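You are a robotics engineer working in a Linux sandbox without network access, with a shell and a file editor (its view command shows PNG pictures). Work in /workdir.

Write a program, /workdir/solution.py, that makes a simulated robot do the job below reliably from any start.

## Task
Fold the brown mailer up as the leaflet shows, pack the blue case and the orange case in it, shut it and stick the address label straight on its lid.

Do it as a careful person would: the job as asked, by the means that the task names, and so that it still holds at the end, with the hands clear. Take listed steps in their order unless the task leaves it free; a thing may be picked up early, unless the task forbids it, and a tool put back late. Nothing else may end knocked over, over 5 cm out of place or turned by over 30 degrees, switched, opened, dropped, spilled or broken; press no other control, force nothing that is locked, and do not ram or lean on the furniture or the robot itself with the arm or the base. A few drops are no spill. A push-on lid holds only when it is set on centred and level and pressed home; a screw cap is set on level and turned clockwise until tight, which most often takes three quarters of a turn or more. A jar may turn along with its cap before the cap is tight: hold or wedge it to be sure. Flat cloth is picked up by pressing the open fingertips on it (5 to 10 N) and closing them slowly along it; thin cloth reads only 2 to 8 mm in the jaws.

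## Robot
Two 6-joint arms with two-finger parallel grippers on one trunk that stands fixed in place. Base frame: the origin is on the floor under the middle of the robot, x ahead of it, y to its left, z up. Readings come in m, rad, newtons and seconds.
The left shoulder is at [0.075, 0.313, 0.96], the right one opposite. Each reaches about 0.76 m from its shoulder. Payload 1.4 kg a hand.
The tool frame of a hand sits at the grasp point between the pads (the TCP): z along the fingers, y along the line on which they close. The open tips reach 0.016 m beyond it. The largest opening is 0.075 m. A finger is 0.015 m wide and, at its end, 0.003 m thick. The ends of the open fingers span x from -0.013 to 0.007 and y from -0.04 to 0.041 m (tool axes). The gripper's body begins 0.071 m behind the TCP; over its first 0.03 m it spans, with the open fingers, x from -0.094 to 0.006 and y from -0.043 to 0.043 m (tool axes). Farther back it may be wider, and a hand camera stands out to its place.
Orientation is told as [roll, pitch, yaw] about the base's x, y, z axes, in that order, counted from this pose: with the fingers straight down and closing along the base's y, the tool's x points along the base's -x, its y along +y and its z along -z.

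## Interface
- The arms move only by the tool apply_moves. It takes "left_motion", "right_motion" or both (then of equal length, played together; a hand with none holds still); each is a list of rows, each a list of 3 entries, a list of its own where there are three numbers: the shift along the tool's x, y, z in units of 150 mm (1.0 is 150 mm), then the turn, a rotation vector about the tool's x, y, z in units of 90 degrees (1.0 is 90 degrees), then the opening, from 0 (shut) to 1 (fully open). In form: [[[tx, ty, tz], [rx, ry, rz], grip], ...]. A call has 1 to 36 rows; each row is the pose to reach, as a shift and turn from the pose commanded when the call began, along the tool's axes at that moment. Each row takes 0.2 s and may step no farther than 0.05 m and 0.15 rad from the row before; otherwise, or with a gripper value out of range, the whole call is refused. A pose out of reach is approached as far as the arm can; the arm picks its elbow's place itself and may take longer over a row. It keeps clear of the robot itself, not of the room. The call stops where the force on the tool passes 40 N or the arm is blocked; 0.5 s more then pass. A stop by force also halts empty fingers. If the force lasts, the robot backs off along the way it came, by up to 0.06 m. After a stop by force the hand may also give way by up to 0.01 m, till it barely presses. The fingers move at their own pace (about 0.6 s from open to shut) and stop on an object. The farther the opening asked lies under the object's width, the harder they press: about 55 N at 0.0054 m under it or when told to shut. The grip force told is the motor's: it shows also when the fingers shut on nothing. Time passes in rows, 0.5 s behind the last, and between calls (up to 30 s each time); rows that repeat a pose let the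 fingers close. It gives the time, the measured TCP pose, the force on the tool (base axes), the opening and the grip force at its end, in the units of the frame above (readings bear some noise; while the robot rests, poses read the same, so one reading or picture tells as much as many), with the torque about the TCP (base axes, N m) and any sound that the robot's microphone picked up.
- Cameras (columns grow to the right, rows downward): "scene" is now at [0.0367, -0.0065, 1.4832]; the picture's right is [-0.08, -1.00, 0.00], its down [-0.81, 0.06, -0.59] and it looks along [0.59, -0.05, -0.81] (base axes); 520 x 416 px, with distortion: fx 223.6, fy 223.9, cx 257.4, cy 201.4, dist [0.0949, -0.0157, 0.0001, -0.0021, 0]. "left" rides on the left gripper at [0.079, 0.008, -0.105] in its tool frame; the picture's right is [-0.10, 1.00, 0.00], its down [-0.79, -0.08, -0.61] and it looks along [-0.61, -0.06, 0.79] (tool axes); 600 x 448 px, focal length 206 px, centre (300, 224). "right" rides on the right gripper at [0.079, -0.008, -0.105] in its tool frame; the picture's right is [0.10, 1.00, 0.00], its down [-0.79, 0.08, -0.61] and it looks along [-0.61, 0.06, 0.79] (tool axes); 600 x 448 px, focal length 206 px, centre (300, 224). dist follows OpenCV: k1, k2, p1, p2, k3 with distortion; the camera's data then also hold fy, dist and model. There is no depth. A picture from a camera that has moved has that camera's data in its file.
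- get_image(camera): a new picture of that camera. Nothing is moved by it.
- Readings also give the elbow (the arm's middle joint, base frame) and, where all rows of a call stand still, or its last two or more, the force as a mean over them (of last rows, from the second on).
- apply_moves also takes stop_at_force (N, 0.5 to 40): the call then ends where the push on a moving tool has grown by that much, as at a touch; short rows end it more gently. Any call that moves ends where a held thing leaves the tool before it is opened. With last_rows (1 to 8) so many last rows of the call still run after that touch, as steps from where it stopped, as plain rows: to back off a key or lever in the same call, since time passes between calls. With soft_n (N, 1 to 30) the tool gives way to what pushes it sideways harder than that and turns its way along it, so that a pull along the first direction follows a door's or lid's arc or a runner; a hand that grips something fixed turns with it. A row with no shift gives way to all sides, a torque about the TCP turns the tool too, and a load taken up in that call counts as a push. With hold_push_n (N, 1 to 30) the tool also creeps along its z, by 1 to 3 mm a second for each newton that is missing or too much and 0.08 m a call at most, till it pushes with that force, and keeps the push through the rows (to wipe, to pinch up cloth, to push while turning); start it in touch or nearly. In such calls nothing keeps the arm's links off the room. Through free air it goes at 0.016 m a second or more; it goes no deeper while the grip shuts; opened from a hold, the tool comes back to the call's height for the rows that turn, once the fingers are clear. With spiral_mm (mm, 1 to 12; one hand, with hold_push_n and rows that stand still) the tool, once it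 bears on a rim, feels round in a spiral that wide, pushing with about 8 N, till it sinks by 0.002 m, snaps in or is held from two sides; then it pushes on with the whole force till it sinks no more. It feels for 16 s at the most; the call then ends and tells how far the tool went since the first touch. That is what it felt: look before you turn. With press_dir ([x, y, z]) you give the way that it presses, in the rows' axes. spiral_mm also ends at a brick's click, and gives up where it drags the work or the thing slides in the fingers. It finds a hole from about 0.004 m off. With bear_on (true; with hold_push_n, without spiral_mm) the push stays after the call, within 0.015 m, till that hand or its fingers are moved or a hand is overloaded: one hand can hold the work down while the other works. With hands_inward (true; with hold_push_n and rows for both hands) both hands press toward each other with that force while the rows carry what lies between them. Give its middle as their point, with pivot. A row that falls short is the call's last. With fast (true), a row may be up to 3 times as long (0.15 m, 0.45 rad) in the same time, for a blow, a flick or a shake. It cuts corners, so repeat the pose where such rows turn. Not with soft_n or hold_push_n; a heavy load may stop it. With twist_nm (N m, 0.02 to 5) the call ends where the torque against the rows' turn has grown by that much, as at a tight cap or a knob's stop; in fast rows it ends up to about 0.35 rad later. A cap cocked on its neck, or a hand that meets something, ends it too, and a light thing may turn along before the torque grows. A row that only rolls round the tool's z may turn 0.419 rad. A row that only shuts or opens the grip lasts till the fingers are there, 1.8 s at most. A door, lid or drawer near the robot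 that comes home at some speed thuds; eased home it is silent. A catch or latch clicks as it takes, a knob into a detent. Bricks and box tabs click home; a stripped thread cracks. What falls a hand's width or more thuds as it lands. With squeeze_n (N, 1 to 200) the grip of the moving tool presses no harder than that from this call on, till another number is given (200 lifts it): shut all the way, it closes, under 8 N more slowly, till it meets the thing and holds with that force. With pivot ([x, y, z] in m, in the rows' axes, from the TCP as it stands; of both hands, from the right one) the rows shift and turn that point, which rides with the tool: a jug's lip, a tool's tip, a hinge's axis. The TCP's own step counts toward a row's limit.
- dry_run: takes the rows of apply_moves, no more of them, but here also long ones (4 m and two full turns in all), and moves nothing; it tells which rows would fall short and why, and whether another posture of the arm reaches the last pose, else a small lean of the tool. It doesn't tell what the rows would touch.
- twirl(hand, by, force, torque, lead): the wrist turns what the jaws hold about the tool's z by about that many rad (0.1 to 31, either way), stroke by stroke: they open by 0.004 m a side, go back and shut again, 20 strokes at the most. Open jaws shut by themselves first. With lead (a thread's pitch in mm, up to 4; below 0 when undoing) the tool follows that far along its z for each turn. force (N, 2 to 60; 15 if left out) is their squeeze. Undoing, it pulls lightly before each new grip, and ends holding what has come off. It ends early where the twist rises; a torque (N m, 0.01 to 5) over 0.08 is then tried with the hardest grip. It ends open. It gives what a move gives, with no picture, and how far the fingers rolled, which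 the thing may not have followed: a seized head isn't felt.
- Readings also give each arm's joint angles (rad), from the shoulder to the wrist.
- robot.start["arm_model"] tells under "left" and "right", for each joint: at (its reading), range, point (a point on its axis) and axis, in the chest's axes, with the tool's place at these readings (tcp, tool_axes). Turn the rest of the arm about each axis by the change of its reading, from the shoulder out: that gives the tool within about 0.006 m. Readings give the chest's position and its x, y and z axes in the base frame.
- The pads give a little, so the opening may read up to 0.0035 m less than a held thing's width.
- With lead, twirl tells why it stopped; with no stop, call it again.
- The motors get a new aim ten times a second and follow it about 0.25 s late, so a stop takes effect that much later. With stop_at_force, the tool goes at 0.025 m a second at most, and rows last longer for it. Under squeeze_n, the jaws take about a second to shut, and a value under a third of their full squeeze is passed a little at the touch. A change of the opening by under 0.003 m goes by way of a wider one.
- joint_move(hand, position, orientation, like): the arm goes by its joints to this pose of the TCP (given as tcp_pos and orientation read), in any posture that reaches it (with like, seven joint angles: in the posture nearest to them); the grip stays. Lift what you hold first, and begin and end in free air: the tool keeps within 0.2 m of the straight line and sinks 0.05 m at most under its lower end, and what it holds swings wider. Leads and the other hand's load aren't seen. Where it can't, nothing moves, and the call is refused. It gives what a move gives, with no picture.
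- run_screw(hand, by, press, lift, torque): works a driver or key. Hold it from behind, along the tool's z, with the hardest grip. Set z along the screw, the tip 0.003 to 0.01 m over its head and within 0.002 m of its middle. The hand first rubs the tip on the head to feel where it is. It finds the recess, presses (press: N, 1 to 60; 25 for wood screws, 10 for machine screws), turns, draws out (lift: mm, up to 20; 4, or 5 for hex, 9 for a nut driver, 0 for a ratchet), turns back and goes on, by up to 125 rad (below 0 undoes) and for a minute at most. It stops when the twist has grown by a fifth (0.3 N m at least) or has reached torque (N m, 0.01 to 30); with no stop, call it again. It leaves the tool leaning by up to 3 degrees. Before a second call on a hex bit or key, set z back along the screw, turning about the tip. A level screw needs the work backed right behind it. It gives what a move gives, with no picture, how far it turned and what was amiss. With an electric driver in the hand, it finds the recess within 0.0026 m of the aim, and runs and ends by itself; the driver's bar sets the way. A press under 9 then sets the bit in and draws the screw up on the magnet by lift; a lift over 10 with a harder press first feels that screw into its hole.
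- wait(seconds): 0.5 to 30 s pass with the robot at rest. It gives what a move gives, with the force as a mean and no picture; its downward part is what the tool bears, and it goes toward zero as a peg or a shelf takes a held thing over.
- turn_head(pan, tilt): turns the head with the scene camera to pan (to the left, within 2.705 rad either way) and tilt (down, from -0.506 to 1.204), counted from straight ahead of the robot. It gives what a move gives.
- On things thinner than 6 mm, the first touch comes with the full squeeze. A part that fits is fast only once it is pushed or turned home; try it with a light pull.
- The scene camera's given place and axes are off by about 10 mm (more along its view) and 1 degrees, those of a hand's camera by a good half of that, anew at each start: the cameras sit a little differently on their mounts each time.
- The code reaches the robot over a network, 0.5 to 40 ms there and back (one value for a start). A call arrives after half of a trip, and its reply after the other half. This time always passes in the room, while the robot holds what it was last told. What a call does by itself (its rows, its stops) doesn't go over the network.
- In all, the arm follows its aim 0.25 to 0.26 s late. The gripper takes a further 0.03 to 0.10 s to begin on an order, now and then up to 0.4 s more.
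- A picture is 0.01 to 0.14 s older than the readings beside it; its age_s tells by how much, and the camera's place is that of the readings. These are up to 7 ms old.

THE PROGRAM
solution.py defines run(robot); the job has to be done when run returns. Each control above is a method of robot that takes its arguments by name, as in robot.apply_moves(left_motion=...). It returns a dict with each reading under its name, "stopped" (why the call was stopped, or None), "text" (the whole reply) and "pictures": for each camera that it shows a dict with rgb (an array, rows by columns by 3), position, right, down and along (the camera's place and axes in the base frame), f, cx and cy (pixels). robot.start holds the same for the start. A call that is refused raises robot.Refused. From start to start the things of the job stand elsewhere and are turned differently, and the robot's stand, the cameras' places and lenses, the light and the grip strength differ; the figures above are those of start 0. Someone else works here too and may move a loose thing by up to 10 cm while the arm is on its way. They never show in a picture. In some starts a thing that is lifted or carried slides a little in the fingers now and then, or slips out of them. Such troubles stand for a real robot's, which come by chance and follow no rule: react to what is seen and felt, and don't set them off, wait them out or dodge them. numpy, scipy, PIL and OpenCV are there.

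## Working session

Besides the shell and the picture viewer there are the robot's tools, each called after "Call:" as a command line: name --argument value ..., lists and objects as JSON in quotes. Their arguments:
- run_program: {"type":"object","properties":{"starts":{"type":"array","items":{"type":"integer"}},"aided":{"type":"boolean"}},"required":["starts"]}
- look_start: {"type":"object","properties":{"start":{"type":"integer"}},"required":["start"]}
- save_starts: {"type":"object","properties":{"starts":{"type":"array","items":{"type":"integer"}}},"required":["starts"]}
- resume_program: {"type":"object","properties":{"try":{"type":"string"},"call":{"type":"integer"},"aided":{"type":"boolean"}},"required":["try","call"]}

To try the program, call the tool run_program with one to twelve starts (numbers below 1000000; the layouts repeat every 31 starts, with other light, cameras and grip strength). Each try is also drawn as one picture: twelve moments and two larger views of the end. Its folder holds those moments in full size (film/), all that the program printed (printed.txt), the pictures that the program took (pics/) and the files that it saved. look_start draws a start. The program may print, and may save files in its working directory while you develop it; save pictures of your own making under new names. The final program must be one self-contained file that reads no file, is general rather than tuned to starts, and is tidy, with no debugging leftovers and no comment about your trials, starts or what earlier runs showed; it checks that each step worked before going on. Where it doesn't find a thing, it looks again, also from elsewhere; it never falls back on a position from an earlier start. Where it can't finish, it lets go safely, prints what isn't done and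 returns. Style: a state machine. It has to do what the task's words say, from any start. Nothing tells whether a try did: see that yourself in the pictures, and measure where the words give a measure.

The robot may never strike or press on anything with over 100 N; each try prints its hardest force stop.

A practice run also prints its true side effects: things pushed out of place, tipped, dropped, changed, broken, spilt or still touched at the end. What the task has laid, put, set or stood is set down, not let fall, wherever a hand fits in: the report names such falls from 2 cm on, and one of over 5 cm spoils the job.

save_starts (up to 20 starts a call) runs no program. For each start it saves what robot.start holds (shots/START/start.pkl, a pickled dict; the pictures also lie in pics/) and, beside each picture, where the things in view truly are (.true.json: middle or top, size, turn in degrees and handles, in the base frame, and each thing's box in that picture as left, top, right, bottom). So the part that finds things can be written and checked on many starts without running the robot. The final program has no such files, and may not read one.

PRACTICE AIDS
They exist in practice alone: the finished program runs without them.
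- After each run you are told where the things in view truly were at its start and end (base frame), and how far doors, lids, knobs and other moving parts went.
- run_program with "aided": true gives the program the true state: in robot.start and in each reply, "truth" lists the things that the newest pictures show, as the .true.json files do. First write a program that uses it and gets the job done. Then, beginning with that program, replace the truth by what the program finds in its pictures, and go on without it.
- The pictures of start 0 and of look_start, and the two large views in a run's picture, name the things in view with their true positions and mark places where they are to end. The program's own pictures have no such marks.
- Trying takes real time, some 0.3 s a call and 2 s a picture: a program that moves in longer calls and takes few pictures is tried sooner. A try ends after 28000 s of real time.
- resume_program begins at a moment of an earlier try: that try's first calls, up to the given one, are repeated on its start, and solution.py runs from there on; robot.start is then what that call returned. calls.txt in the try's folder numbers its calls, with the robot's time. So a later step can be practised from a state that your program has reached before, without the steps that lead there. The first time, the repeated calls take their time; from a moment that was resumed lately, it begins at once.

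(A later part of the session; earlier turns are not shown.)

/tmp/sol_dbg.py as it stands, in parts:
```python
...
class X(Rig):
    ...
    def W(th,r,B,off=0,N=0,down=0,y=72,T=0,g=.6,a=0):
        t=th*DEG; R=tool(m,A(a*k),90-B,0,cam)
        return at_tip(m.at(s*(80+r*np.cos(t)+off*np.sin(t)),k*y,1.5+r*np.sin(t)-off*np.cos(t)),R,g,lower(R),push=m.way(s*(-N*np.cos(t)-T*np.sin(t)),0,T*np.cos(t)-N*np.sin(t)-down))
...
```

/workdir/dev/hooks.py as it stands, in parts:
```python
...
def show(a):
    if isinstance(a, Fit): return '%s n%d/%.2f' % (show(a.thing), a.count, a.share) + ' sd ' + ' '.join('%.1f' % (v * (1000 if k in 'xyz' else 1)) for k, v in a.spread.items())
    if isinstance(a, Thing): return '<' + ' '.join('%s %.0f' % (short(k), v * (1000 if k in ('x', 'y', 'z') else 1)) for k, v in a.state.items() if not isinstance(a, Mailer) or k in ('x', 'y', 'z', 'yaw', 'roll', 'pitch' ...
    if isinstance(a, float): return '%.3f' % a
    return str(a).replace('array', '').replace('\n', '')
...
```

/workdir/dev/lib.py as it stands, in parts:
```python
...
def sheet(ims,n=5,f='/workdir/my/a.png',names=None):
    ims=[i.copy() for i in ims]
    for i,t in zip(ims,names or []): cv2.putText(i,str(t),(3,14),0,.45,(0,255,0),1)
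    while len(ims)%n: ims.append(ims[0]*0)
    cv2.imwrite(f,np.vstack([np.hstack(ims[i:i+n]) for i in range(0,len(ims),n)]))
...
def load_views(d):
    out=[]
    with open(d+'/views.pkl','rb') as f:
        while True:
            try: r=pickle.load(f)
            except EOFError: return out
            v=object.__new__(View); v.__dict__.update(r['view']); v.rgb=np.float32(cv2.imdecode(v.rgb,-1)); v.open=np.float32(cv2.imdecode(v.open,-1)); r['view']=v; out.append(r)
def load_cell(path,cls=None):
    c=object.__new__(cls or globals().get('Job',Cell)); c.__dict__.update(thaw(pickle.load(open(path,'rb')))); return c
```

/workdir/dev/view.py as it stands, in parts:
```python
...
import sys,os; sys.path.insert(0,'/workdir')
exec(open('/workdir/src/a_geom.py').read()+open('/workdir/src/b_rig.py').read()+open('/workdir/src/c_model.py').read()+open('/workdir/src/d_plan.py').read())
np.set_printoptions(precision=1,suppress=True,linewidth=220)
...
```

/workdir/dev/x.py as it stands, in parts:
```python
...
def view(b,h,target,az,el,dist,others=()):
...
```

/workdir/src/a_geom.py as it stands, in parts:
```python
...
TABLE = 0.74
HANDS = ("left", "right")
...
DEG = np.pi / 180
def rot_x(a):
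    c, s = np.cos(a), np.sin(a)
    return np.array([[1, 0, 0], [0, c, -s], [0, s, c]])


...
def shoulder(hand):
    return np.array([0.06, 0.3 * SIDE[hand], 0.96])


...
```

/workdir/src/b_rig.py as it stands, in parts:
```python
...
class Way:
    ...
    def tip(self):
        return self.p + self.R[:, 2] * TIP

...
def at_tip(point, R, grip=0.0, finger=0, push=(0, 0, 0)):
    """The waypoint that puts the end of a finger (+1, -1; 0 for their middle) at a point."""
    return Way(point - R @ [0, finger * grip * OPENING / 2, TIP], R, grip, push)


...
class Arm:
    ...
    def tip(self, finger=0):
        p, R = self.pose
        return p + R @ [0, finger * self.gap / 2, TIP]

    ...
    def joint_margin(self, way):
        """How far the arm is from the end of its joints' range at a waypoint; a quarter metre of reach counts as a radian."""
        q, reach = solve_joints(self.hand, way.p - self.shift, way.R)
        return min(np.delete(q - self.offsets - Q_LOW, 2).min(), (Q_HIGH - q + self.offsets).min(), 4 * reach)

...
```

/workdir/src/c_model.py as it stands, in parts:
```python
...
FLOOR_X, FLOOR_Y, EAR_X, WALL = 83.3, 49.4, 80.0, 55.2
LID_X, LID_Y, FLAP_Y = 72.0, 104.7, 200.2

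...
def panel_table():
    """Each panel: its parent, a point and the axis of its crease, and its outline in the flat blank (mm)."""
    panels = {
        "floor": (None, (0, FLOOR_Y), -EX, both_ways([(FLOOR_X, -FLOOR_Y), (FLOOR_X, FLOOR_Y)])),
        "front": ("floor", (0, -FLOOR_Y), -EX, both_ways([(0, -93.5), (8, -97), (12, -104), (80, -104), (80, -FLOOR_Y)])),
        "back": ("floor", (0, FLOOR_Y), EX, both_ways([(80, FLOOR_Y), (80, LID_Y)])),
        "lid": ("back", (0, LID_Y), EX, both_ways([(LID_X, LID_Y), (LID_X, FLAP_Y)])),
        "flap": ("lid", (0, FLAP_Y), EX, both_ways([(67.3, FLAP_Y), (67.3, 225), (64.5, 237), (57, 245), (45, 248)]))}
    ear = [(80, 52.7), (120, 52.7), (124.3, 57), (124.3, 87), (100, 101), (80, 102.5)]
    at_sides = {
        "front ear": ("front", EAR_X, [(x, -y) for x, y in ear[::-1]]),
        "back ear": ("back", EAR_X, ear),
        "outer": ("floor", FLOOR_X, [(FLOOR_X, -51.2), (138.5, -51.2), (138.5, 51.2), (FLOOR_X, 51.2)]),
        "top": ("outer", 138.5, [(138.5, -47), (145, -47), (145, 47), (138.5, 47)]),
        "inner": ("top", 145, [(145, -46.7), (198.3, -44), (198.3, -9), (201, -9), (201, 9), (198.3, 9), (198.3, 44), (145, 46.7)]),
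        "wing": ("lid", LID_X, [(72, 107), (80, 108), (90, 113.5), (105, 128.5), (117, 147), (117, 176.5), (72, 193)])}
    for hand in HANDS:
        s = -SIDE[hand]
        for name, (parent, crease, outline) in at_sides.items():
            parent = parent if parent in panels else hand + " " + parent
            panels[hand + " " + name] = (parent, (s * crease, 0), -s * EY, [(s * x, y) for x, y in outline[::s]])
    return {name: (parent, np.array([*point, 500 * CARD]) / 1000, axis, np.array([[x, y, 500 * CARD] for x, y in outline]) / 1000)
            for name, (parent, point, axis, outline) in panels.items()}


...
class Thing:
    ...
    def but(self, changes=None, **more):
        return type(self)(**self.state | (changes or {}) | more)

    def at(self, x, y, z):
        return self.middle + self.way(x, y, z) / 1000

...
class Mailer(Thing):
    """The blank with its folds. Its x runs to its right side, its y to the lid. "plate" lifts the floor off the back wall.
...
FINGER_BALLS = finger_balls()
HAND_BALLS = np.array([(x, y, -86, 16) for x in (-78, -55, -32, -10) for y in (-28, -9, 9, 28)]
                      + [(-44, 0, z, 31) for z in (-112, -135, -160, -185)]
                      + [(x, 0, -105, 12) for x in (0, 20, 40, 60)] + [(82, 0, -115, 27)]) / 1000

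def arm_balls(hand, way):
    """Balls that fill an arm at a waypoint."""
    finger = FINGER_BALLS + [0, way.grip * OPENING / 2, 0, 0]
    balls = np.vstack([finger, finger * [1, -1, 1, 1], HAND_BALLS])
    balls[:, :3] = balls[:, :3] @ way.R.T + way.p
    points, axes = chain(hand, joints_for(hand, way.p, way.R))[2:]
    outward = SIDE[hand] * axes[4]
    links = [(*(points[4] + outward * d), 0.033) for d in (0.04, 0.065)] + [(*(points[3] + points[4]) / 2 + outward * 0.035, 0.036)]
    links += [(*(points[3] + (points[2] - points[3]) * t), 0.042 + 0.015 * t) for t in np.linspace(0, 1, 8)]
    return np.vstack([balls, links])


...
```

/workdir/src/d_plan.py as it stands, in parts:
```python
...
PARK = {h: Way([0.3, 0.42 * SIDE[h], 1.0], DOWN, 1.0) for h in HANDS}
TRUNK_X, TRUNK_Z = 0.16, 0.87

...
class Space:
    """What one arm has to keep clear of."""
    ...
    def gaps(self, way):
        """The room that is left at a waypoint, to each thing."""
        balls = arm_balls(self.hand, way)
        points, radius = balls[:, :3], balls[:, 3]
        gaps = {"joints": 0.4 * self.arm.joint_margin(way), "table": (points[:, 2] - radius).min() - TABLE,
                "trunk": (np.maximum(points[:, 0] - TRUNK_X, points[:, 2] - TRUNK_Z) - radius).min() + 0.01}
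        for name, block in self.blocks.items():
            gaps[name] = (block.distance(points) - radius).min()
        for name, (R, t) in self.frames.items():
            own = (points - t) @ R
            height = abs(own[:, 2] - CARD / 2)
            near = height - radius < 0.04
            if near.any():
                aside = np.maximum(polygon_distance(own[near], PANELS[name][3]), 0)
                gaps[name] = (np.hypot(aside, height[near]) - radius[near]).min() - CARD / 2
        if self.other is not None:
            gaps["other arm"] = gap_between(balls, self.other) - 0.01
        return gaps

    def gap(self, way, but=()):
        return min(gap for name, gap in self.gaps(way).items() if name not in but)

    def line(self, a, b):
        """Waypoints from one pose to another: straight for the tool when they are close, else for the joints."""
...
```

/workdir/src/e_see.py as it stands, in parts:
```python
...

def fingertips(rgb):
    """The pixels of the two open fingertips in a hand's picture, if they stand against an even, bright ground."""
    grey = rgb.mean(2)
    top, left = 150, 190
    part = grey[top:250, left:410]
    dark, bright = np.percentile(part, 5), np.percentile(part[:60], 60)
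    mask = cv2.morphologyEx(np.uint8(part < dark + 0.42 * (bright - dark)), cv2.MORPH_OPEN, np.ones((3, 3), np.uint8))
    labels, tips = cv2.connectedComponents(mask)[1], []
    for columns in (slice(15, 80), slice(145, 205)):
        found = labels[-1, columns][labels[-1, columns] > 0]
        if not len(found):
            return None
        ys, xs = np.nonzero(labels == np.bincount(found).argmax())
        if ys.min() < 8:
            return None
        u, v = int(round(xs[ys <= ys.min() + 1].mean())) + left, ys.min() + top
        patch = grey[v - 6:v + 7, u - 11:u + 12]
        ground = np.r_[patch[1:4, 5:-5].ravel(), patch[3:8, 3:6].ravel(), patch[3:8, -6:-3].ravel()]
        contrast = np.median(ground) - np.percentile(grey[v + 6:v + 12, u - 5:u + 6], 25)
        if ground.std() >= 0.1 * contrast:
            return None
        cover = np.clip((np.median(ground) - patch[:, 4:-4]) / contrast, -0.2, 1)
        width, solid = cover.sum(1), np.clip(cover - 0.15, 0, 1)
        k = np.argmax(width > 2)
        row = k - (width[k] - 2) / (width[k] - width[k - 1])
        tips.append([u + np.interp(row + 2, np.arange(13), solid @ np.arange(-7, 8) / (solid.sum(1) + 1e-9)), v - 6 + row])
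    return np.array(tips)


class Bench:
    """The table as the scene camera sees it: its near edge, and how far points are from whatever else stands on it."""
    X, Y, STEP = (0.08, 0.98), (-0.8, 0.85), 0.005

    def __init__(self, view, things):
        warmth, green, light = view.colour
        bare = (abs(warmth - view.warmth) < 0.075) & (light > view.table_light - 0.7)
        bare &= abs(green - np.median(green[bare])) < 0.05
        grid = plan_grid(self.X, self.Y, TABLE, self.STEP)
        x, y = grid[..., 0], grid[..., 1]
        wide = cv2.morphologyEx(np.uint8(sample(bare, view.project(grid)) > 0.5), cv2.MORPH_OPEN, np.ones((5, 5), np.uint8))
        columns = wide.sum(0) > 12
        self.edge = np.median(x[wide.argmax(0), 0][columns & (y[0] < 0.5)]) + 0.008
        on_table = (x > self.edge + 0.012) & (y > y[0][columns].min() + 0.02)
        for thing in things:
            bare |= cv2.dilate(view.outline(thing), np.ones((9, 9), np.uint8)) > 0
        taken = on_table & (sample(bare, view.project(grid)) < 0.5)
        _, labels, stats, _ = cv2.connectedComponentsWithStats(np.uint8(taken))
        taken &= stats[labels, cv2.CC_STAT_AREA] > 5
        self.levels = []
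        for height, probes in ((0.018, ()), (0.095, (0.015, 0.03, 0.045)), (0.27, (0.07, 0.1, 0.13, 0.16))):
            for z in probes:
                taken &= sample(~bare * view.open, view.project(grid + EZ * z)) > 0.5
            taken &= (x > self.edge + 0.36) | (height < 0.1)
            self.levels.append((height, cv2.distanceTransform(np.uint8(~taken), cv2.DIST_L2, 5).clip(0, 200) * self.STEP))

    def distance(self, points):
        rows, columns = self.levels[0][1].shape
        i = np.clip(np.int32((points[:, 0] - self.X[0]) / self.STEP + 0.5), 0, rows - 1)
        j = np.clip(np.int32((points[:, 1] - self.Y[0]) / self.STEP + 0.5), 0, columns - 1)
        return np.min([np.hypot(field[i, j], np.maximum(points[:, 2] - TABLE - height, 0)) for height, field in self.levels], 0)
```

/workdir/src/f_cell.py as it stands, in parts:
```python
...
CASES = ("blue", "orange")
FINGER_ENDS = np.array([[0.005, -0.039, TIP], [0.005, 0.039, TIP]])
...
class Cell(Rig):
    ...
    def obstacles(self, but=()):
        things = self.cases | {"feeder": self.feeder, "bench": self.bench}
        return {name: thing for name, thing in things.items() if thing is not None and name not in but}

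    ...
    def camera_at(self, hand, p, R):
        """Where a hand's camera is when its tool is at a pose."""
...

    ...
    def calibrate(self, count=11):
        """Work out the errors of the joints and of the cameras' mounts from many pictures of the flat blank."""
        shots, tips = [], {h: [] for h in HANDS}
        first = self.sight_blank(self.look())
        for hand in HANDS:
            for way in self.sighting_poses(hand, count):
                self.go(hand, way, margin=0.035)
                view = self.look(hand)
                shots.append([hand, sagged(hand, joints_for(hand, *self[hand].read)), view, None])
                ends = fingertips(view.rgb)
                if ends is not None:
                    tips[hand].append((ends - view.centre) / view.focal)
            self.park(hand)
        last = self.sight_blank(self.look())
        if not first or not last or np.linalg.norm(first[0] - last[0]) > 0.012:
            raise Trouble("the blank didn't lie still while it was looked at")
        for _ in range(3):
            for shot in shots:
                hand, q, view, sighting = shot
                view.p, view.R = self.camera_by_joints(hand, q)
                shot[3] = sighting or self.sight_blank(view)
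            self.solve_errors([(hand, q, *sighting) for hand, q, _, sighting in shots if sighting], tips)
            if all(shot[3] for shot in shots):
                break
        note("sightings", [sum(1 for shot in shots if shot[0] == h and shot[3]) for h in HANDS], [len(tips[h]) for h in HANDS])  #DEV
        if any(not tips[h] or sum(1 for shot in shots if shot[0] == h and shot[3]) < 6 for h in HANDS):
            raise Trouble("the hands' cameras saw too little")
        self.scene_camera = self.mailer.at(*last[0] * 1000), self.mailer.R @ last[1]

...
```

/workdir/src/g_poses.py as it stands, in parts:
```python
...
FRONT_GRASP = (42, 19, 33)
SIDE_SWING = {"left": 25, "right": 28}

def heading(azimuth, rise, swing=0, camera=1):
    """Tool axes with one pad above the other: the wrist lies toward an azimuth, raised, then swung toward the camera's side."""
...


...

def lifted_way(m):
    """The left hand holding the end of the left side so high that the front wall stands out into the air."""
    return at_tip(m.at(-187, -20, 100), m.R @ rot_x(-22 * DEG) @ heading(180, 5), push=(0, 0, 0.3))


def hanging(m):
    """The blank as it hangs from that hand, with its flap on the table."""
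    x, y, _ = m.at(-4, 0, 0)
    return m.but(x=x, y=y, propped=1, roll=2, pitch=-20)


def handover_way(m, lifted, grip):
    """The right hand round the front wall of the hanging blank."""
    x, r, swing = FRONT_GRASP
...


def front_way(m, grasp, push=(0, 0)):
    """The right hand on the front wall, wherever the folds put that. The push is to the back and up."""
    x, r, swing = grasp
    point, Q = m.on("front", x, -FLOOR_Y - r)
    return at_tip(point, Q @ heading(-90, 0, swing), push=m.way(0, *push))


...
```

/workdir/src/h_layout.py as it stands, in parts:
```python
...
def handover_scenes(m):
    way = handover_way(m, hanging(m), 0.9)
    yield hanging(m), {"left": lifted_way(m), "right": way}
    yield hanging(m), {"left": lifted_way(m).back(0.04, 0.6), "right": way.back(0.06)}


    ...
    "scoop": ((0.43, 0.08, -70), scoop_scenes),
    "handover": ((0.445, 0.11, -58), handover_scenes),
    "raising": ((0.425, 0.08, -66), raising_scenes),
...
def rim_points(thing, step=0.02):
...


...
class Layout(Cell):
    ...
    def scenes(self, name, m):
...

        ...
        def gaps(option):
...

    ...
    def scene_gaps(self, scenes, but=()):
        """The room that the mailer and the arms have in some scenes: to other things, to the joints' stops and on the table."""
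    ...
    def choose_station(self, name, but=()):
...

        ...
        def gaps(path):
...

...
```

View /workdir/my/a.png

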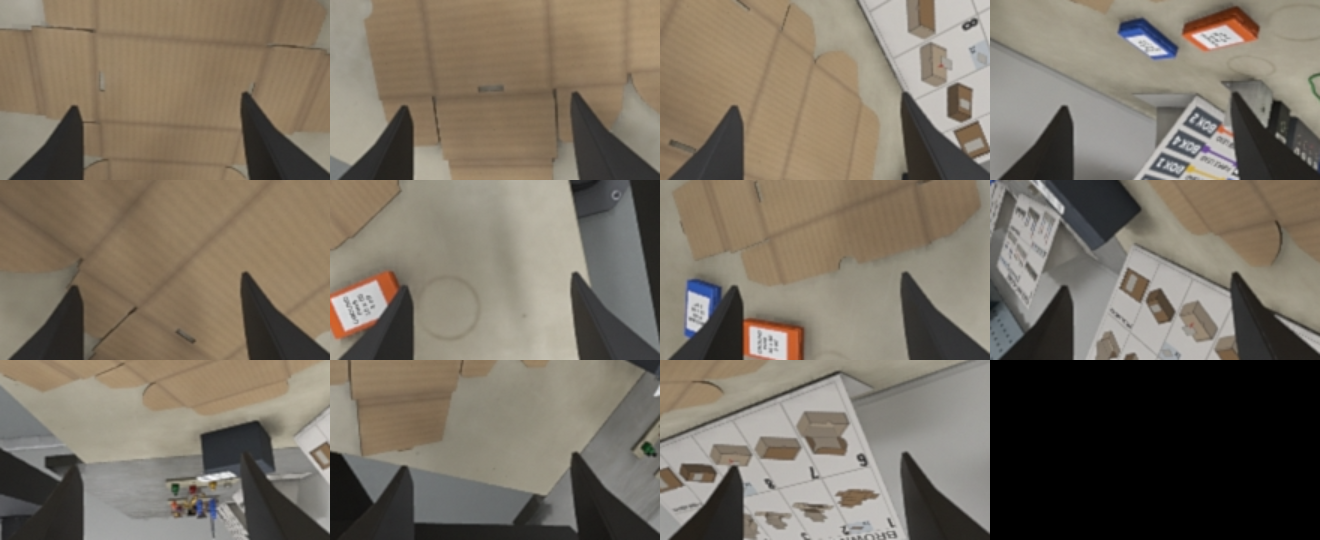

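```bash
cd /workdir; python - <<'E'
def sub(f, a, b, n=1):
    s=open(f).read(); assert s.count(a)>=1, (f,a); open(f,'w').write(s.replace(a,b) if n==0 else s.replace(a,b,n))
s=open('src/e_see.py').read()
a=s.index('def fingertips(rgb):'); b=s.index('class Bench:')
s=s[:a]+'''def fingertip(rgb, finger):
    """The pixel of an open fingertip (0 or 1) in a hand's picture, if it stands against an even, bright ground."""
    grey = rgb.mean(2)
    top, left = 150, 190
    part = grey[top:250, left:410]
    dark, bright = np.percentile(part, 5), np.percentile(part[:60], 60)
    mask = cv2.morphologyEx(np.uint8(part < dark + 0.42 * (bright - dark)), cv2.MORPH_OPEN, np.ones((3, 3), np.uint8))
    labels = cv2.connectedComponents(mask)[1]
    roots = labels[-1, 145:205] if finger else labels[-1, 15:80]
    if not roots.any():
        return None
    ys, xs = np.nonzero(labels == np.bincount(roots[roots > 0]).argmax())
    u, v = int(round(xs[ys <= ys.min() + 1].mean())) + left, ys.min() + top
    if ys.min() < 8 or (u > 300) != finger:
        return None
    patch = grey[v - 6:v + 7, u - 11:u + 12]
    ground = np.r_[patch[1:4, 5:-5].ravel(), patch[3:8, 3:6].ravel(), patch[3:8, -6:-3].ravel()]
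    contrast = np.median(ground) - np.percentile(grey[v + 6:v + 12, u - 5:u + 6], 25)
    if ground.std() >= 0.1 * contrast:
        return None
    cover = np.clip((np.median(ground) - patch[:, 4:-4]) / contrast, -0.2, 1)
    width, solid = cover.sum(1), np.clip(cover - 0.15, 0, 1)
    k = np.argmax(width > 2)
    row = k - (width[k] - 2) / (width[k] - width[k - 1])
    return np.array([u + np.interp(row + 2, np.arange(13), solid @ np.arange(-7, 8) / (solid.sum(1) + 1e-9)), v - 6 + row])


'''+s[b:]
open('src/e_see.py','w').write(s)
sub('src/f_cell.py','''shots, tips = [], {h: [] for h in HANDS}''','''shots, tips = [], {(hand, finger): [] for hand in HANDS for finger in (0, 1)}''')
sub('src/f_cell.py','''                ends = fingertips(view.rgb)
                if ends is not None:
                    tips[hand].append((ends - view.centre) / view.focal)
''','''                for finger in (0, 1):
                    pixel = fingertip(view.rgb, finger)
                    if pixel is not None:
                        tips[hand, finger].append((pixel - view.centre) / view.focal)
''')
sub('src/f_cell.py','''[len(tips[h]) for h in HANDS])  #DEV
        if any(not tips[h] or sum(1 for shot in shots if shot[0] == h and shot[3]) < 6 for h in HANDS):''','''[len(t) for t in tips.values()])  #DEV
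        if not all(tips.values()) or any(sum(1 for shot in shots if shot[0] == h and shot[3]) < 6 for h in HANDS):''')
sub('src/f_cell.py','''            for hand in HANDS:
                if tips[hand]:
                    p, R = self.camera_at(hand, np.zeros(3), np.eye(3))
                    ends = (FINGER_ENDS - p) @ R
                    out.append((ends[:, :2] / ends[:, 2:] - np.median(tips[hand], 0)).ravel() / 0.0015)''','''            for (hand, finger), seen in tips.items():
                if seen:
                    p, R = self.camera_at(hand, np.zeros(3), np.eye(3))
                    end = (FINGER_ENDS[finger] - p) @ R
                    out.append((end[:2] / end[2] - np.median(seen, 0)) / 0.0015)''')
sub('src/d_plan.py','TRUNK_X, TRUNK_Z = 0.16, 0.87','TRUNK_X, TRUNK_Z = 0.18, 0.888')
sub('src/d_plan.py',''' - radius).min() + 0.01}''',''' - radius).min(),
                "shoulder": np.hypot(*(balls[CAMERA_BALL, :2] - shoulder(self.hand)[:2])) - 0.1}''')
sub('src/c_model.py','''

def arm_balls''','''CAMERA_BALL = 2 * len(FINGER_BALLS) + len(HAND_BALLS) - 1


def arm_balls''')
E
cat > /tmp/a.py <<'E'
exec(open('/workdir/dev/lib.py').read())
for s in range(12):
    V=load_views('/workdir/runs/095_start%d'%s)[:24]
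    o=[]
    for h in HANDS:
        for f in (0,1):
            T=np.array([t for t in (fingertip(v['view'].rgb,f) for v in V if v['camera']==h) if t is not None]); o.append('%d:%.1f'%(len(T),np.median(abs(T-np.median(T,0)),0).max()))
    print(s,*o,end='; ')
ims=[]
for s in (0,1,2,3,4,5,7,8,9,10,11):
    c=load_cell('/workdir/runs/095_start%d/at_clear_cases.pkl'%s)
    im=np.zeros(c.bench.levels[0][1].shape+(3,),np.uint8)+255
    for (h,f),col in zip(c.bench.levels,((200,200,200),(0,160,255),(0,0,255))): im[f==0]=col
    def px(p): return (int((p[1]-Bench.Y[0])/Bench.STEP),int((p[0]-Bench.X[0])/Bench.STEP))
    for t,col in ((c.mailer,(0,120,0)),(c.feeder,(0,0,0)),*[(k,(255,0,0)) for k in c.cases.values() if k]):
        for p in rim_points(t,.005): cv2.circle(im,px(p),0,col)
    cv2.line(im,px((c.bench.edge,-.8)),px((c.bench.edge,.8)),(255,0,255))
    ims.append(np.ascontiguousarray(im[::-1,::-1]))
sheet(ims,4,names=(0,1,2,3,4,5,7,8,9,10,11))
E
python /tmp/a.py
```

```text
0 8:0.0 7:0.1 5:0.1 7:0.2; 1 10:0.1 9:0.0 7:0.2 5:0.1; 2 9:0.1 7:0.1 6:0.1 6:0.1; 3 5:0.1 10:0.0 7:0.1 9:0.1; 4 8:0.0 6:0.1 6:0.1 7:0.1; 5 8:0.1 7:0.1 6:0.0 4:0.1; 6 4:0.1 5:0.0 10:0.1 7:0.0; 7 6:0.1 8:0.1 5:0.1 5:0.1; 8 9:0.0 8:0.1 7:0.0 7:0.0; 9 7:0.1 6:0.2 9:0.1 8:0.1; 10 8:0.1 8:0.1 7:0.1 5:0.1; 11 9:0.1 6:0.0 8:0.1 5:0.0; 
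```

View /workdir/my/a.png

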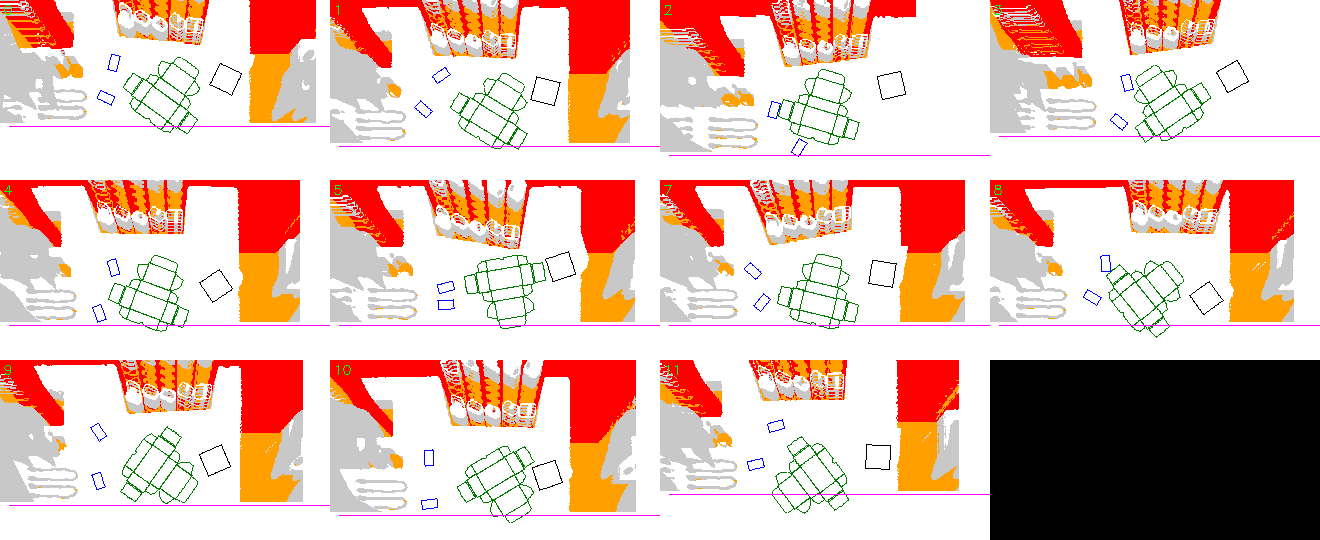

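```bash
cd /workdir; python - <<'E'
def sub(f, a, b, n=1):
    s=open(f).read(); assert s.count(a)>=1, (f,a); open(f,'w').write(s.replace(a,b) if n==0 else s.replace(a,b,n))
sub('src/e_see.py','''            self.levels.append((height, cv2.distanceTransform(np.uint8(~taken), cv2.DIST_L2, 5).clip(0, 200) * self.STEP))''','''            self.levels.append((height, self.signed_distance(taken)))

    def signed_distance(self, taken):
        solid = cv2.morphologyEx(np.uint8(taken), cv2.MORPH_CLOSE, np.ones((9, 9), np.uint8))
        outside, inside = (cv2.distanceTransform(mask, cv2.DIST_L2, 5).clip(0, 200) for mask in (1 - solid, solid))
        return (outside - np.maximum(inside - 1, 0)) * self.STEP''')
sub('src/e_see.py','''        return np.min([np.hypot(field[i, j], np.maximum(points[:, 2] - TABLE - height, 0)) for height, field in self.levels], 0)''','''        out = np.array([(field[i, j], points[:, 2] - TABLE - height) for height, field in self.levels])
        return (np.linalg.norm(np.maximum(out, 0), axis=1) + np.minimum(out.max(1), 0)).min(0)''')
E
cat > dev/st.py <<'E'
exec(open('/workdir/dev/lib.py').read())
def cells(pattern='/workdir/runs/*/at_clear_cases.pkl'):
    best={}
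    for f in sorted(glob.glob(pattern)):
        r,s=f.split('/')[-2].split('_start')
        if int(r)>=78: best[int(s)%31]=f
    for s,f in sorted(best.items()):
        c=load_cell(f); c.bench.levels=[(h,c.bench.signed_distance(d<=0)) for h,d in c.bench.levels]
        if not getattr(c,'label_hold',None): c.label_hold=(0,1)
        yield s,c
def why(c,name,m):
    o=[]; things=c.obstacles(CASES)
    for k,(mm,ways) in enumerate(c.scenes(name,m)):
        for h,w in ways.items():
            o.append((0.012+0.15*c[h].joint_margin(w) if c[h].joint_margin(w)>0 else c[h].joint_margin(w),h[0]+'J%d'%k))
            o+=[(g,h[0]+n[:3]+str(k)) for n,g in Space(c[h],things).gaps(w).items() if n not in('table','joints')]
        o+=[(t.distance(rim_points(mm,.04)).min(),'m'+n[:3]+str(k)) for n,t in things.items()]
    o.sort(); seen=[]; 
    return ' '.join('%s %.0f'%(n,g*1e3) for g,n in o if g<0.015 and not (n[:-1] in seen or seen.append(n[:-1])))
if __name__=='__main__':
    note=lambda *a:None
    for s,c in cells():
        for name in sys.argv[1:]:
            c.choose_station(name,but=CASES); m=c.stations[name]; print(s,name,show(m),why(c,name,m),end=' | ')
        print()
E
time python dev/st.py scoop handover left
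```

```text
0 scoop <x 450 y 20 yaw -75>  | 0 handover <x 495 y 90 yaw -58>  | 0 left <x 432 y 50 yaw -78>  | 
1 scoop <x 420 y 60 yaw -75>  | 1 handover <x 465 y 50 yaw -63> lben1 -1 mben0 0 | 1 left <x 412 y 10 yaw -93>  | 
2 scoop <x 410 y 60 yaw -70> lben2 -6 mben0 -5 ltru2 4 | 2 handover <x 505 y 130 yaw -58> lben0 -9 mben0 -5 | 2 left <x 512 y -10 yaw -63> ltru0 14 | 
3 scoop <x 450 y 20 yaw -60> ltru2 5 lben2 7 | 3 handover <x 475 y 90 yaw -58> lben0 -5 ltru1 2 | 3 left <x 482 y 70 yaw -78> lben0 4 | 
4 scoop <x 400 y 60 yaw -80>  | 4 handover <x 495 y 70 yaw -58> mben0 -5 lben1 -4 | 4 left <x 482 y 70 yaw -68>  | 
5 scoop <x 390 y 20 yaw -75> ltru2 5 mben0 10 | 5 handover <x 465 y 70 yaw -58> mben0 -10 lben1 -9 ltru1 -8 | 5 left <x 432 y -10 yaw -78>  | 
7 scoop <x 410 y 60 yaw -75>  | 7 handover <x 515 y 150 yaw -48> mben0 -5 ltru1 2 lben1 6 | 7 left <x 432 y 30 yaw -78>  | 
8 scoop <x 430 y 60 yaw -70>  | 8 handover <x 505 y 70 yaw -58> mben0 0 lben1 2 | 8 left <x 452 y 50 yaw -73>  | 
9 scoop <x 420 y 60 yaw -75>  | 9 handover <x 495 y 50 yaw -58> mben0 0 lJ0 14 | 9 left <x 512 y 70 yaw -63>  | 
10 scoop <x 390 y 100 yaw -80> lben2 9 mben0 10 | 10 handover <x 495 y 130 yaw -58> lben1 -6 mben0 -1 | 10 left <x 462 y 90 yaw -78>  | 
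11 scoop <x 430 y 60 yaw -70>  | 11 handover <x 515 y 130 yaw -53> lben1 13 | 11 left <x 472 y 90 yaw -68>  | 
13 scoop <x 490 y 20 yaw -55>  | 13 handover <x 485 y 70 yaw -58> lben0 -1 ltru1 12 | 13 left <x 492 y -10 yaw -68>  | 
22 scoop <x 490 y 20 yaw -55>  | 22 handover <x 465 y 70 yaw -58> ltru1 -8 lben1 -6 | 22 left <x 492 y -10 yaw -68>  | 
real	0m45.916s
user	0m45.962s
sys	0m0.093s
```

```bash
cd /workdir; python - <<'E'
def sub(f, a, b, n=1):
    s=open(f).read(); assert s.count(a)>=1, (f,a); open(f,'w').write(s.replace(a,b) if n==0 else s.replace(a,b,n))
s=open('src/g_poses.py').read()
a=s.index('def lifted_way(m):'); b=s.index('def front_way(')
s=s[:a]+'''def lifted_way(m):
    """The left hand holding the end of the left side so high that the front wall stands up into the air."""
    height = (FLAP_END + 20) * np.sin(HANG * DEG) + 6
    return at_tip(m.at(-187, -20, height), m.R @ rot_x(-(HANG + 2) * DEG) @ heading(180, 5), push=(0, 0, 0.3))


def hanging(m):
    """The blank as it hangs from that hand, with its flap on the table."""
    x, y, _ = m.at(-4, 0, 0)
    return m.but(x=x, y=y, propped=1, roll=2, pitch=-HANG)


'''+s[b:]
s=s.replace('SIDE_SWING = {','HANG = 40\nSIDE_SWING = {')
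open('src/g_poses.py','w').write(s)
sub('src/c_model.py','LID_X, LID_Y, FLAP_Y = 72.0, 104.7, 200.2','LID_X, LID_Y, FLAP_Y, FLAP_END = 72.0, 104.7, 200.2, 248.0')
sub('src/c_model.py','(45, 248)','(45, FLAP_END)')
sub('src/h_layout.py','''    way = handover_way(m, hanging(m), 0.9)
''','''    way = front_way(hanging(m).but(front=4), FRONT_GRASP).but(grip=0.9)
''')
E
cat > /tmp/a.py <<'E'
exec(open('/workdir/dev/st.py').read().split("if __name__")[0])
C=dict(cells()); note=lambda *a:None
for HANG in (30,40,50):
    opts=[Mailer(x=x,y=y,yaw=yaw) for x in np.arange(.34,.52,.02) for y in np.arange(-.02,.2,.03) for yaw in range(-75,-5,10)]
    c=C[0]; good=[]
    for m in opts:
        S=list(c.scenes('handover',m)); jm=min(c[h].joint_margin(w) for _,W in S for h,w in W.items())
        if jm<0.15: continue
        g=min(Space(c[h],{}).gap(w,('table','joints')) for _,W in S for h,w in W.items())
        if g>0.015: good.append((m,jm,g))
    print(HANG,len(good))
    rows=[]
    for m,jm,g in good[::max(1,len(good)//70)]:
        r=[min(C[s].scene_gaps(C[s].scenes('handover',m),CASES)) for s in C]; rows.append((np.mean(np.minimum(r,.022)),m,jm,g,r))
    rows.sort(key=lambda r:-r[0])
    for a,m,jm,g,r in rows[:4]: print('  ',show(m),'J%.2f g%.0f'%(jm,g*1e3),np.int32(np.array(r)*1e3))
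    print('   best each',np.int32(np.max([r[4] for r in rows],0)*1e3))
E
time python /tmp/a.py
```

```text
30 0Traceback (most recent call last):
  File "/tmp/a.py", line 17, in <module>
    print('   best each',np.int32(np.max([r[4] for r in rows],0)*1e3))
                                  ~~~~~~^^^^^^^^^^^^^^^^^^^^^^^^
    return _wrapreduction(a, np.maximum, 'max', axis, None, out,
                          keepdims=keepdims, initial=initial, where=where)
    return ufunc.reduce(obj, axis, dtype, out, **passkwargs)
           ~~~~~~~~~~~~^^^^^^^^^^^^^^^^^^^^^^^^^^^^^^^^^^^^^
ValueError: zero-size array to reduction operation maximum which has no identity

real	0m1.972s
user	0m2.071s
sys	0m0.077s
```

```bash
cd /workdir; python - <<'E'
s=open('src/g_poses.py').read()
a=s.index('def lifted_way(m):'); b=s.index('def front_way(')
s=s[:a]+'''def hanging(m):
    """The blank as it hangs from the left hand, with its flap on the table and its front wall up in the air."""
    return m.but(HANG, propped=1)


def lifted_way(m):
    """The left hand holding the hanging blank by the end of its left side."""
    return at_tip(m.at(-184, -22, 8), m.R @ rot_x(-2 * DEG) @ heading(180, 3), push=(0, 0, 0.3))


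'''+s[b:]
s=s.replace('HANG = 40','HANG = {"roll": 15, "pitch": -35}')
open('src/g_poses.py','w').write(s)
s=open('src/h_layout.py').read().replace('lifted_way(m)','lifted_way(hanging(m))'); open('src/h_layout.py','w').write(s)
s=open('src/c_model.py').read().replace(', FLAP_END = 72.0, 104.7, 200.2, 248.0',' = 72.0, 104.7, 200.2').replace('(45, FLAP_END)','(45, 248)'); open('src/c_model.py','w').write(s)
E
cat > /tmp/a.py <<'E'
exec(open('/workdir/dev/st.py').read().split("if __name__")[0])
C=dict(cells()); note=lambda *a:None
for HANG in [dict(roll=r,pitch=-p) for r in (10,17,24) for p in (20,32,44)]:
    opts=[Mailer(x=x,y=y,yaw=yaw) for x in np.arange(.34,.52,.02) for y in np.arange(-.02,.2,.03) for yaw in range(-95,-5,10)]
    c=C[0]; good=[]
    for m in opts:
        S=list(c.scenes('handover',m)); jm=min(c[h].joint_margin(w) for _,W in S for h,w in W.items())
        if jm<0.15: continue
        g=min(Space(c[h],{}).gap(w,('table','joints')) for _,W in S for h,w in W.items())
        if g>0.015: good.append((m,jm,g))
    print(HANG,len(good),'z %.0f'%((lifted_way(hanging(opts[0])).tip[2]-TABLE)*1e3))
    rows=[]
    for m,jm,g in good[::max(1,len(good)//50)]:
        r=[min(C[s].scene_gaps(C[s].scenes('handover',m),CASES)) for s in C]; rows.append((np.mean(np.minimum(r,.03)),m,jm,g,r))
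    rows.sort(key=lambda r:-r[0])
    for a,m,jm,g,r in rows[:2]: print('  ',show(m),'J%.2f g%.0f'%(jm,g*1e3),np.int32(np.array(r)*1e3))
    if rows: print('   best each',np.int32(np.max([r[4] for r in rows],0)*1e3))
E
time python /tmp/a.py
```

```text
{'roll': 10, 'pitch': -20} 36 z 139
   <x 460 y 100 yaw -55> J0.18 g24 [ 23  23 -16  19  17   4  -5  23  23 -15  23  19  17]
   <x 460 y 130 yaw -55> J0.17 g24 [ 23  17 -14  21  19   1 -12  14  14 -15  23  19  12]
   best each [32 23 -1 21 19  4  4 25 24 -3 32 31 31]
{'roll': 10, 'pitch': -32} 77 z 188
   <x 400 y 70 yaw -65> J0.18 g34 [34 34 34 34 34 34 34 34 34 34 34 34 34]
   <x 420 y 40 yaw -65> J0.17 g48 [37 35 29 35 36 37 42 42 27 24 43 44 42]
   best each [49 36 39 44 44 38 42 49 44 35 50 57 54]
{'roll': 10, 'pitch': -44} 68 z 231
   <x 340 y -20 yaw -75> J0.16 g35 [35 33 35 34 35 35 35 35 35 35 35 35 35]
   <x 360 y -20 yaw -75> J0.16 g55 [36 34 46 34 35 37 40 39 39 36 39 44 41]
   best each [43 39 46 43 44 42 49 43 47 41 45 50 46]
{'roll': 17, 'pitch': -20} 49 z 165
   <x 440 y 160 yaw -55> J0.19 g29 [ 29  28  17 -19  22  29   9  22  29  13  29  14  20]
   <x 460 y 160 yaw -55> J0.25 g39 [39 25  0 -8 13 24 -5 35 25  0 36 19 25]
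   best each [55 35 17 39 36 30 16 49 43 19 43 45 45]
{'roll': 17, 'pitch': -32} 100 z 213
   <x 400 y 70 yaw -65> J0.29 g38 [37 37 37 37 37 37 37 37 37 37 37 37 37]
   <x 420 y 70 yaw -65> J0.29 g57 [55 45 35 52 40 54 56 57 41 35 57 57 57]
   best each [67 52 49 53 56 54 56 62 56 37 63 72 70]
{'roll': 17, 'pitch': -44} 85 z 254
   <x 380 y 40 yaw -65> J0.28 g32 [32 32 32 32 32 32 32 32 32 32 32 32 32]
   <x 400 y 40 yaw -65> J0.28 g52 [52 48 52 52 50 52 52 52 40 52 52 52 52]
   best each [58 54 64 58 57 58 60 61 64 59 62 65 67]
{'roll': 24, 'pitch': -20} 31 z 192
   <x 480 y 130 yaw -35> J0.15 g40 [35 11  0 -4 29  9 15 36 29 -1 20 15 13]
   <x 460 y 190 yaw -45> J0.29 g29 [ 16  28   1 -29  28  28  24  28  28  20  28   4 -20]
   best each [49 43 24 44 47 29 24 52 40 20 58 52 50]
{'roll': 24, 'pitch': -32} 116 z 234
   <x 400 y 70 yaw -65> J0.25 g45 [45 42 44 45 35 45 45 36 45 40 45 45 45]
   <x 420 y 70 yaw -65> J0.32 g62 [60 39 39 60 30 58 60 36 42 38 48 58 61]
   best each [73 62 49 69 62 58 60 77 64 40 76 80 77]
{'roll': 24, 'pitch': -44} 103 z 273
   <x 380 y 40 yaw -65> J0.31 g45 [44 41 44 44 32 44 44 44 44 43 44 44 44]
   <x 400 y 40 yaw -55> J0.29 g37 [37 37 37 37 37 37 37 37 37 37 37 37 37]
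   best each [74 69 75 74 72 73 72 77 73 63 78 80 78]
real	1m16.919s
user	1m16.986s
sys	0m0.084s
```

```bash
cd /workdir; sed -i 's/HANG = {"roll": 15, "pitch": -35}/HANG = {"roll": 17, "pitch": -32}/' src/g_poses.py; sed -i 's/"handover": ((0.445, 0.11, -58)/"handover": ((0.42, 0.07, -65)/' src/h_layout.py
cat > dev/best.py <<'E'
# best.py station x0 x1 y0 y1 yaw0 yaw1: rooms over all layouts for a grid of places
exec(open('/workdir/dev/st.py').read().split("if __name__")[0])
C=dict(cells()); note=lambda *a:None; name=sys.argv[1]; x0,x1,y0,y1,w0,w1=map(float,sys.argv[2:8])
opts=[Mailer(x=x,y=y,yaw=yaw) for x in np.arange(x0,x1,.02) for y in np.arange(y0,y1,.04) for yaw in np.arange(w0,w1+1,10)]
c=C[0]; good=[]
for m in opts:
    S=list(c.scenes(name,m)); jm=min(c[h].joint_margin(w) for _,W in S for h,w in W.items())
    if jm<0.06: continue
    g=min(Space(c[h],{}).gap(w,('table','joints')) for _,W in S for h,w in W.items())
    if g>0.005: good.append((m,jm,g))
print(name,len(good),list(C)); rows=[]
for m,jm,g in good[::max(1,len(good)//150)]:
    r=[min(C[s].scene_gaps(C[s].scenes(name,m),CASES)) for s in C]; rows.append((np.mean(np.minimum(r,.022)),m,jm,g,r))
rows.sort(key=lambda r:-r[0])
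for a,m,jm,g,r in rows[:3]: print('  ',show(m),'J%.2f g%.0f'%(jm,g*1e3),np.int32(np.array(r)*1e3))
A=np.array([r[4] for r in rows]); print('   best each',np.int32(A.max(0)*1e3))
for k,s in enumerate(C):
    if A[:,k].max()<0.018 or A[0,k]<0: print('   ',s,show(rows[A[:,k].argmax()][1]),why(C[s],name,rows[A[:,k].argmax()][1]))
E
python dev/best.py scoop .33 .5 -.1 .15 -115 -55 & python dev/best.py left .36 .53 -.08 .2 -110 -60; wait
```

```text
scoop 231 [0, 1, 2, 3, 4, 5, 7, 8, 9, 10, 11, 13, 22]
   <x 390 y -20 yaw -105> J0.27 g108 [-2 -1 28  2 -1  0 25 -1 -1 -1  3 32 36]
   <x 370 y -60 yaw -95> J0.44 g76 [-9 -1 46  5 -1 17 11 -1 -1 -1 -1 35 35]
   <x 370 y -20 yaw -95> J0.45 g76 [ -9  11  27 -18  -1  19  45  -1  -1  -1  27   8   9]
   best each [55 49 52 50 59 42 67 40 36 55 43 42 55]
    0 <x 450 y -20 yaw -95> 
    1 <x 370 y 20 yaw -95> 
    4 <x 370 y 60 yaw -105> 
    8 <x 350 y 60 yaw -105> 
    9 <x 330 y 20 yaw -95> 
    10 <x 330 y 60 yaw -105> 
left 237 [0, 1, 2, 3, 4, 5, 7, 8, 9, 10, 11, 13, 22]
   <x 400 y -40 yaw -110> J0.42 g28 [  2  27   4 -13   2  27  27 -26   4  -8  18   6  10]
   <x 400 y -80 yaw -110> J0.33 g28 [  2  27  27  14 -27  27  27 -33 -12 -37   4  27  27]
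   <x 460 y 80 yaw -70> J0.28 g22 [ 22  11 -11  -7   9 -17   6  12   6   5  22  -9 -11]
   best each [52 33 43 31 28 43 43 44 29 30 29 43 43]
    3 <x 500 y -80 yaw -70> 
    8 <x 500 y 40 yaw -70> 
    10 <x 480 y 40 yaw -70> 
```

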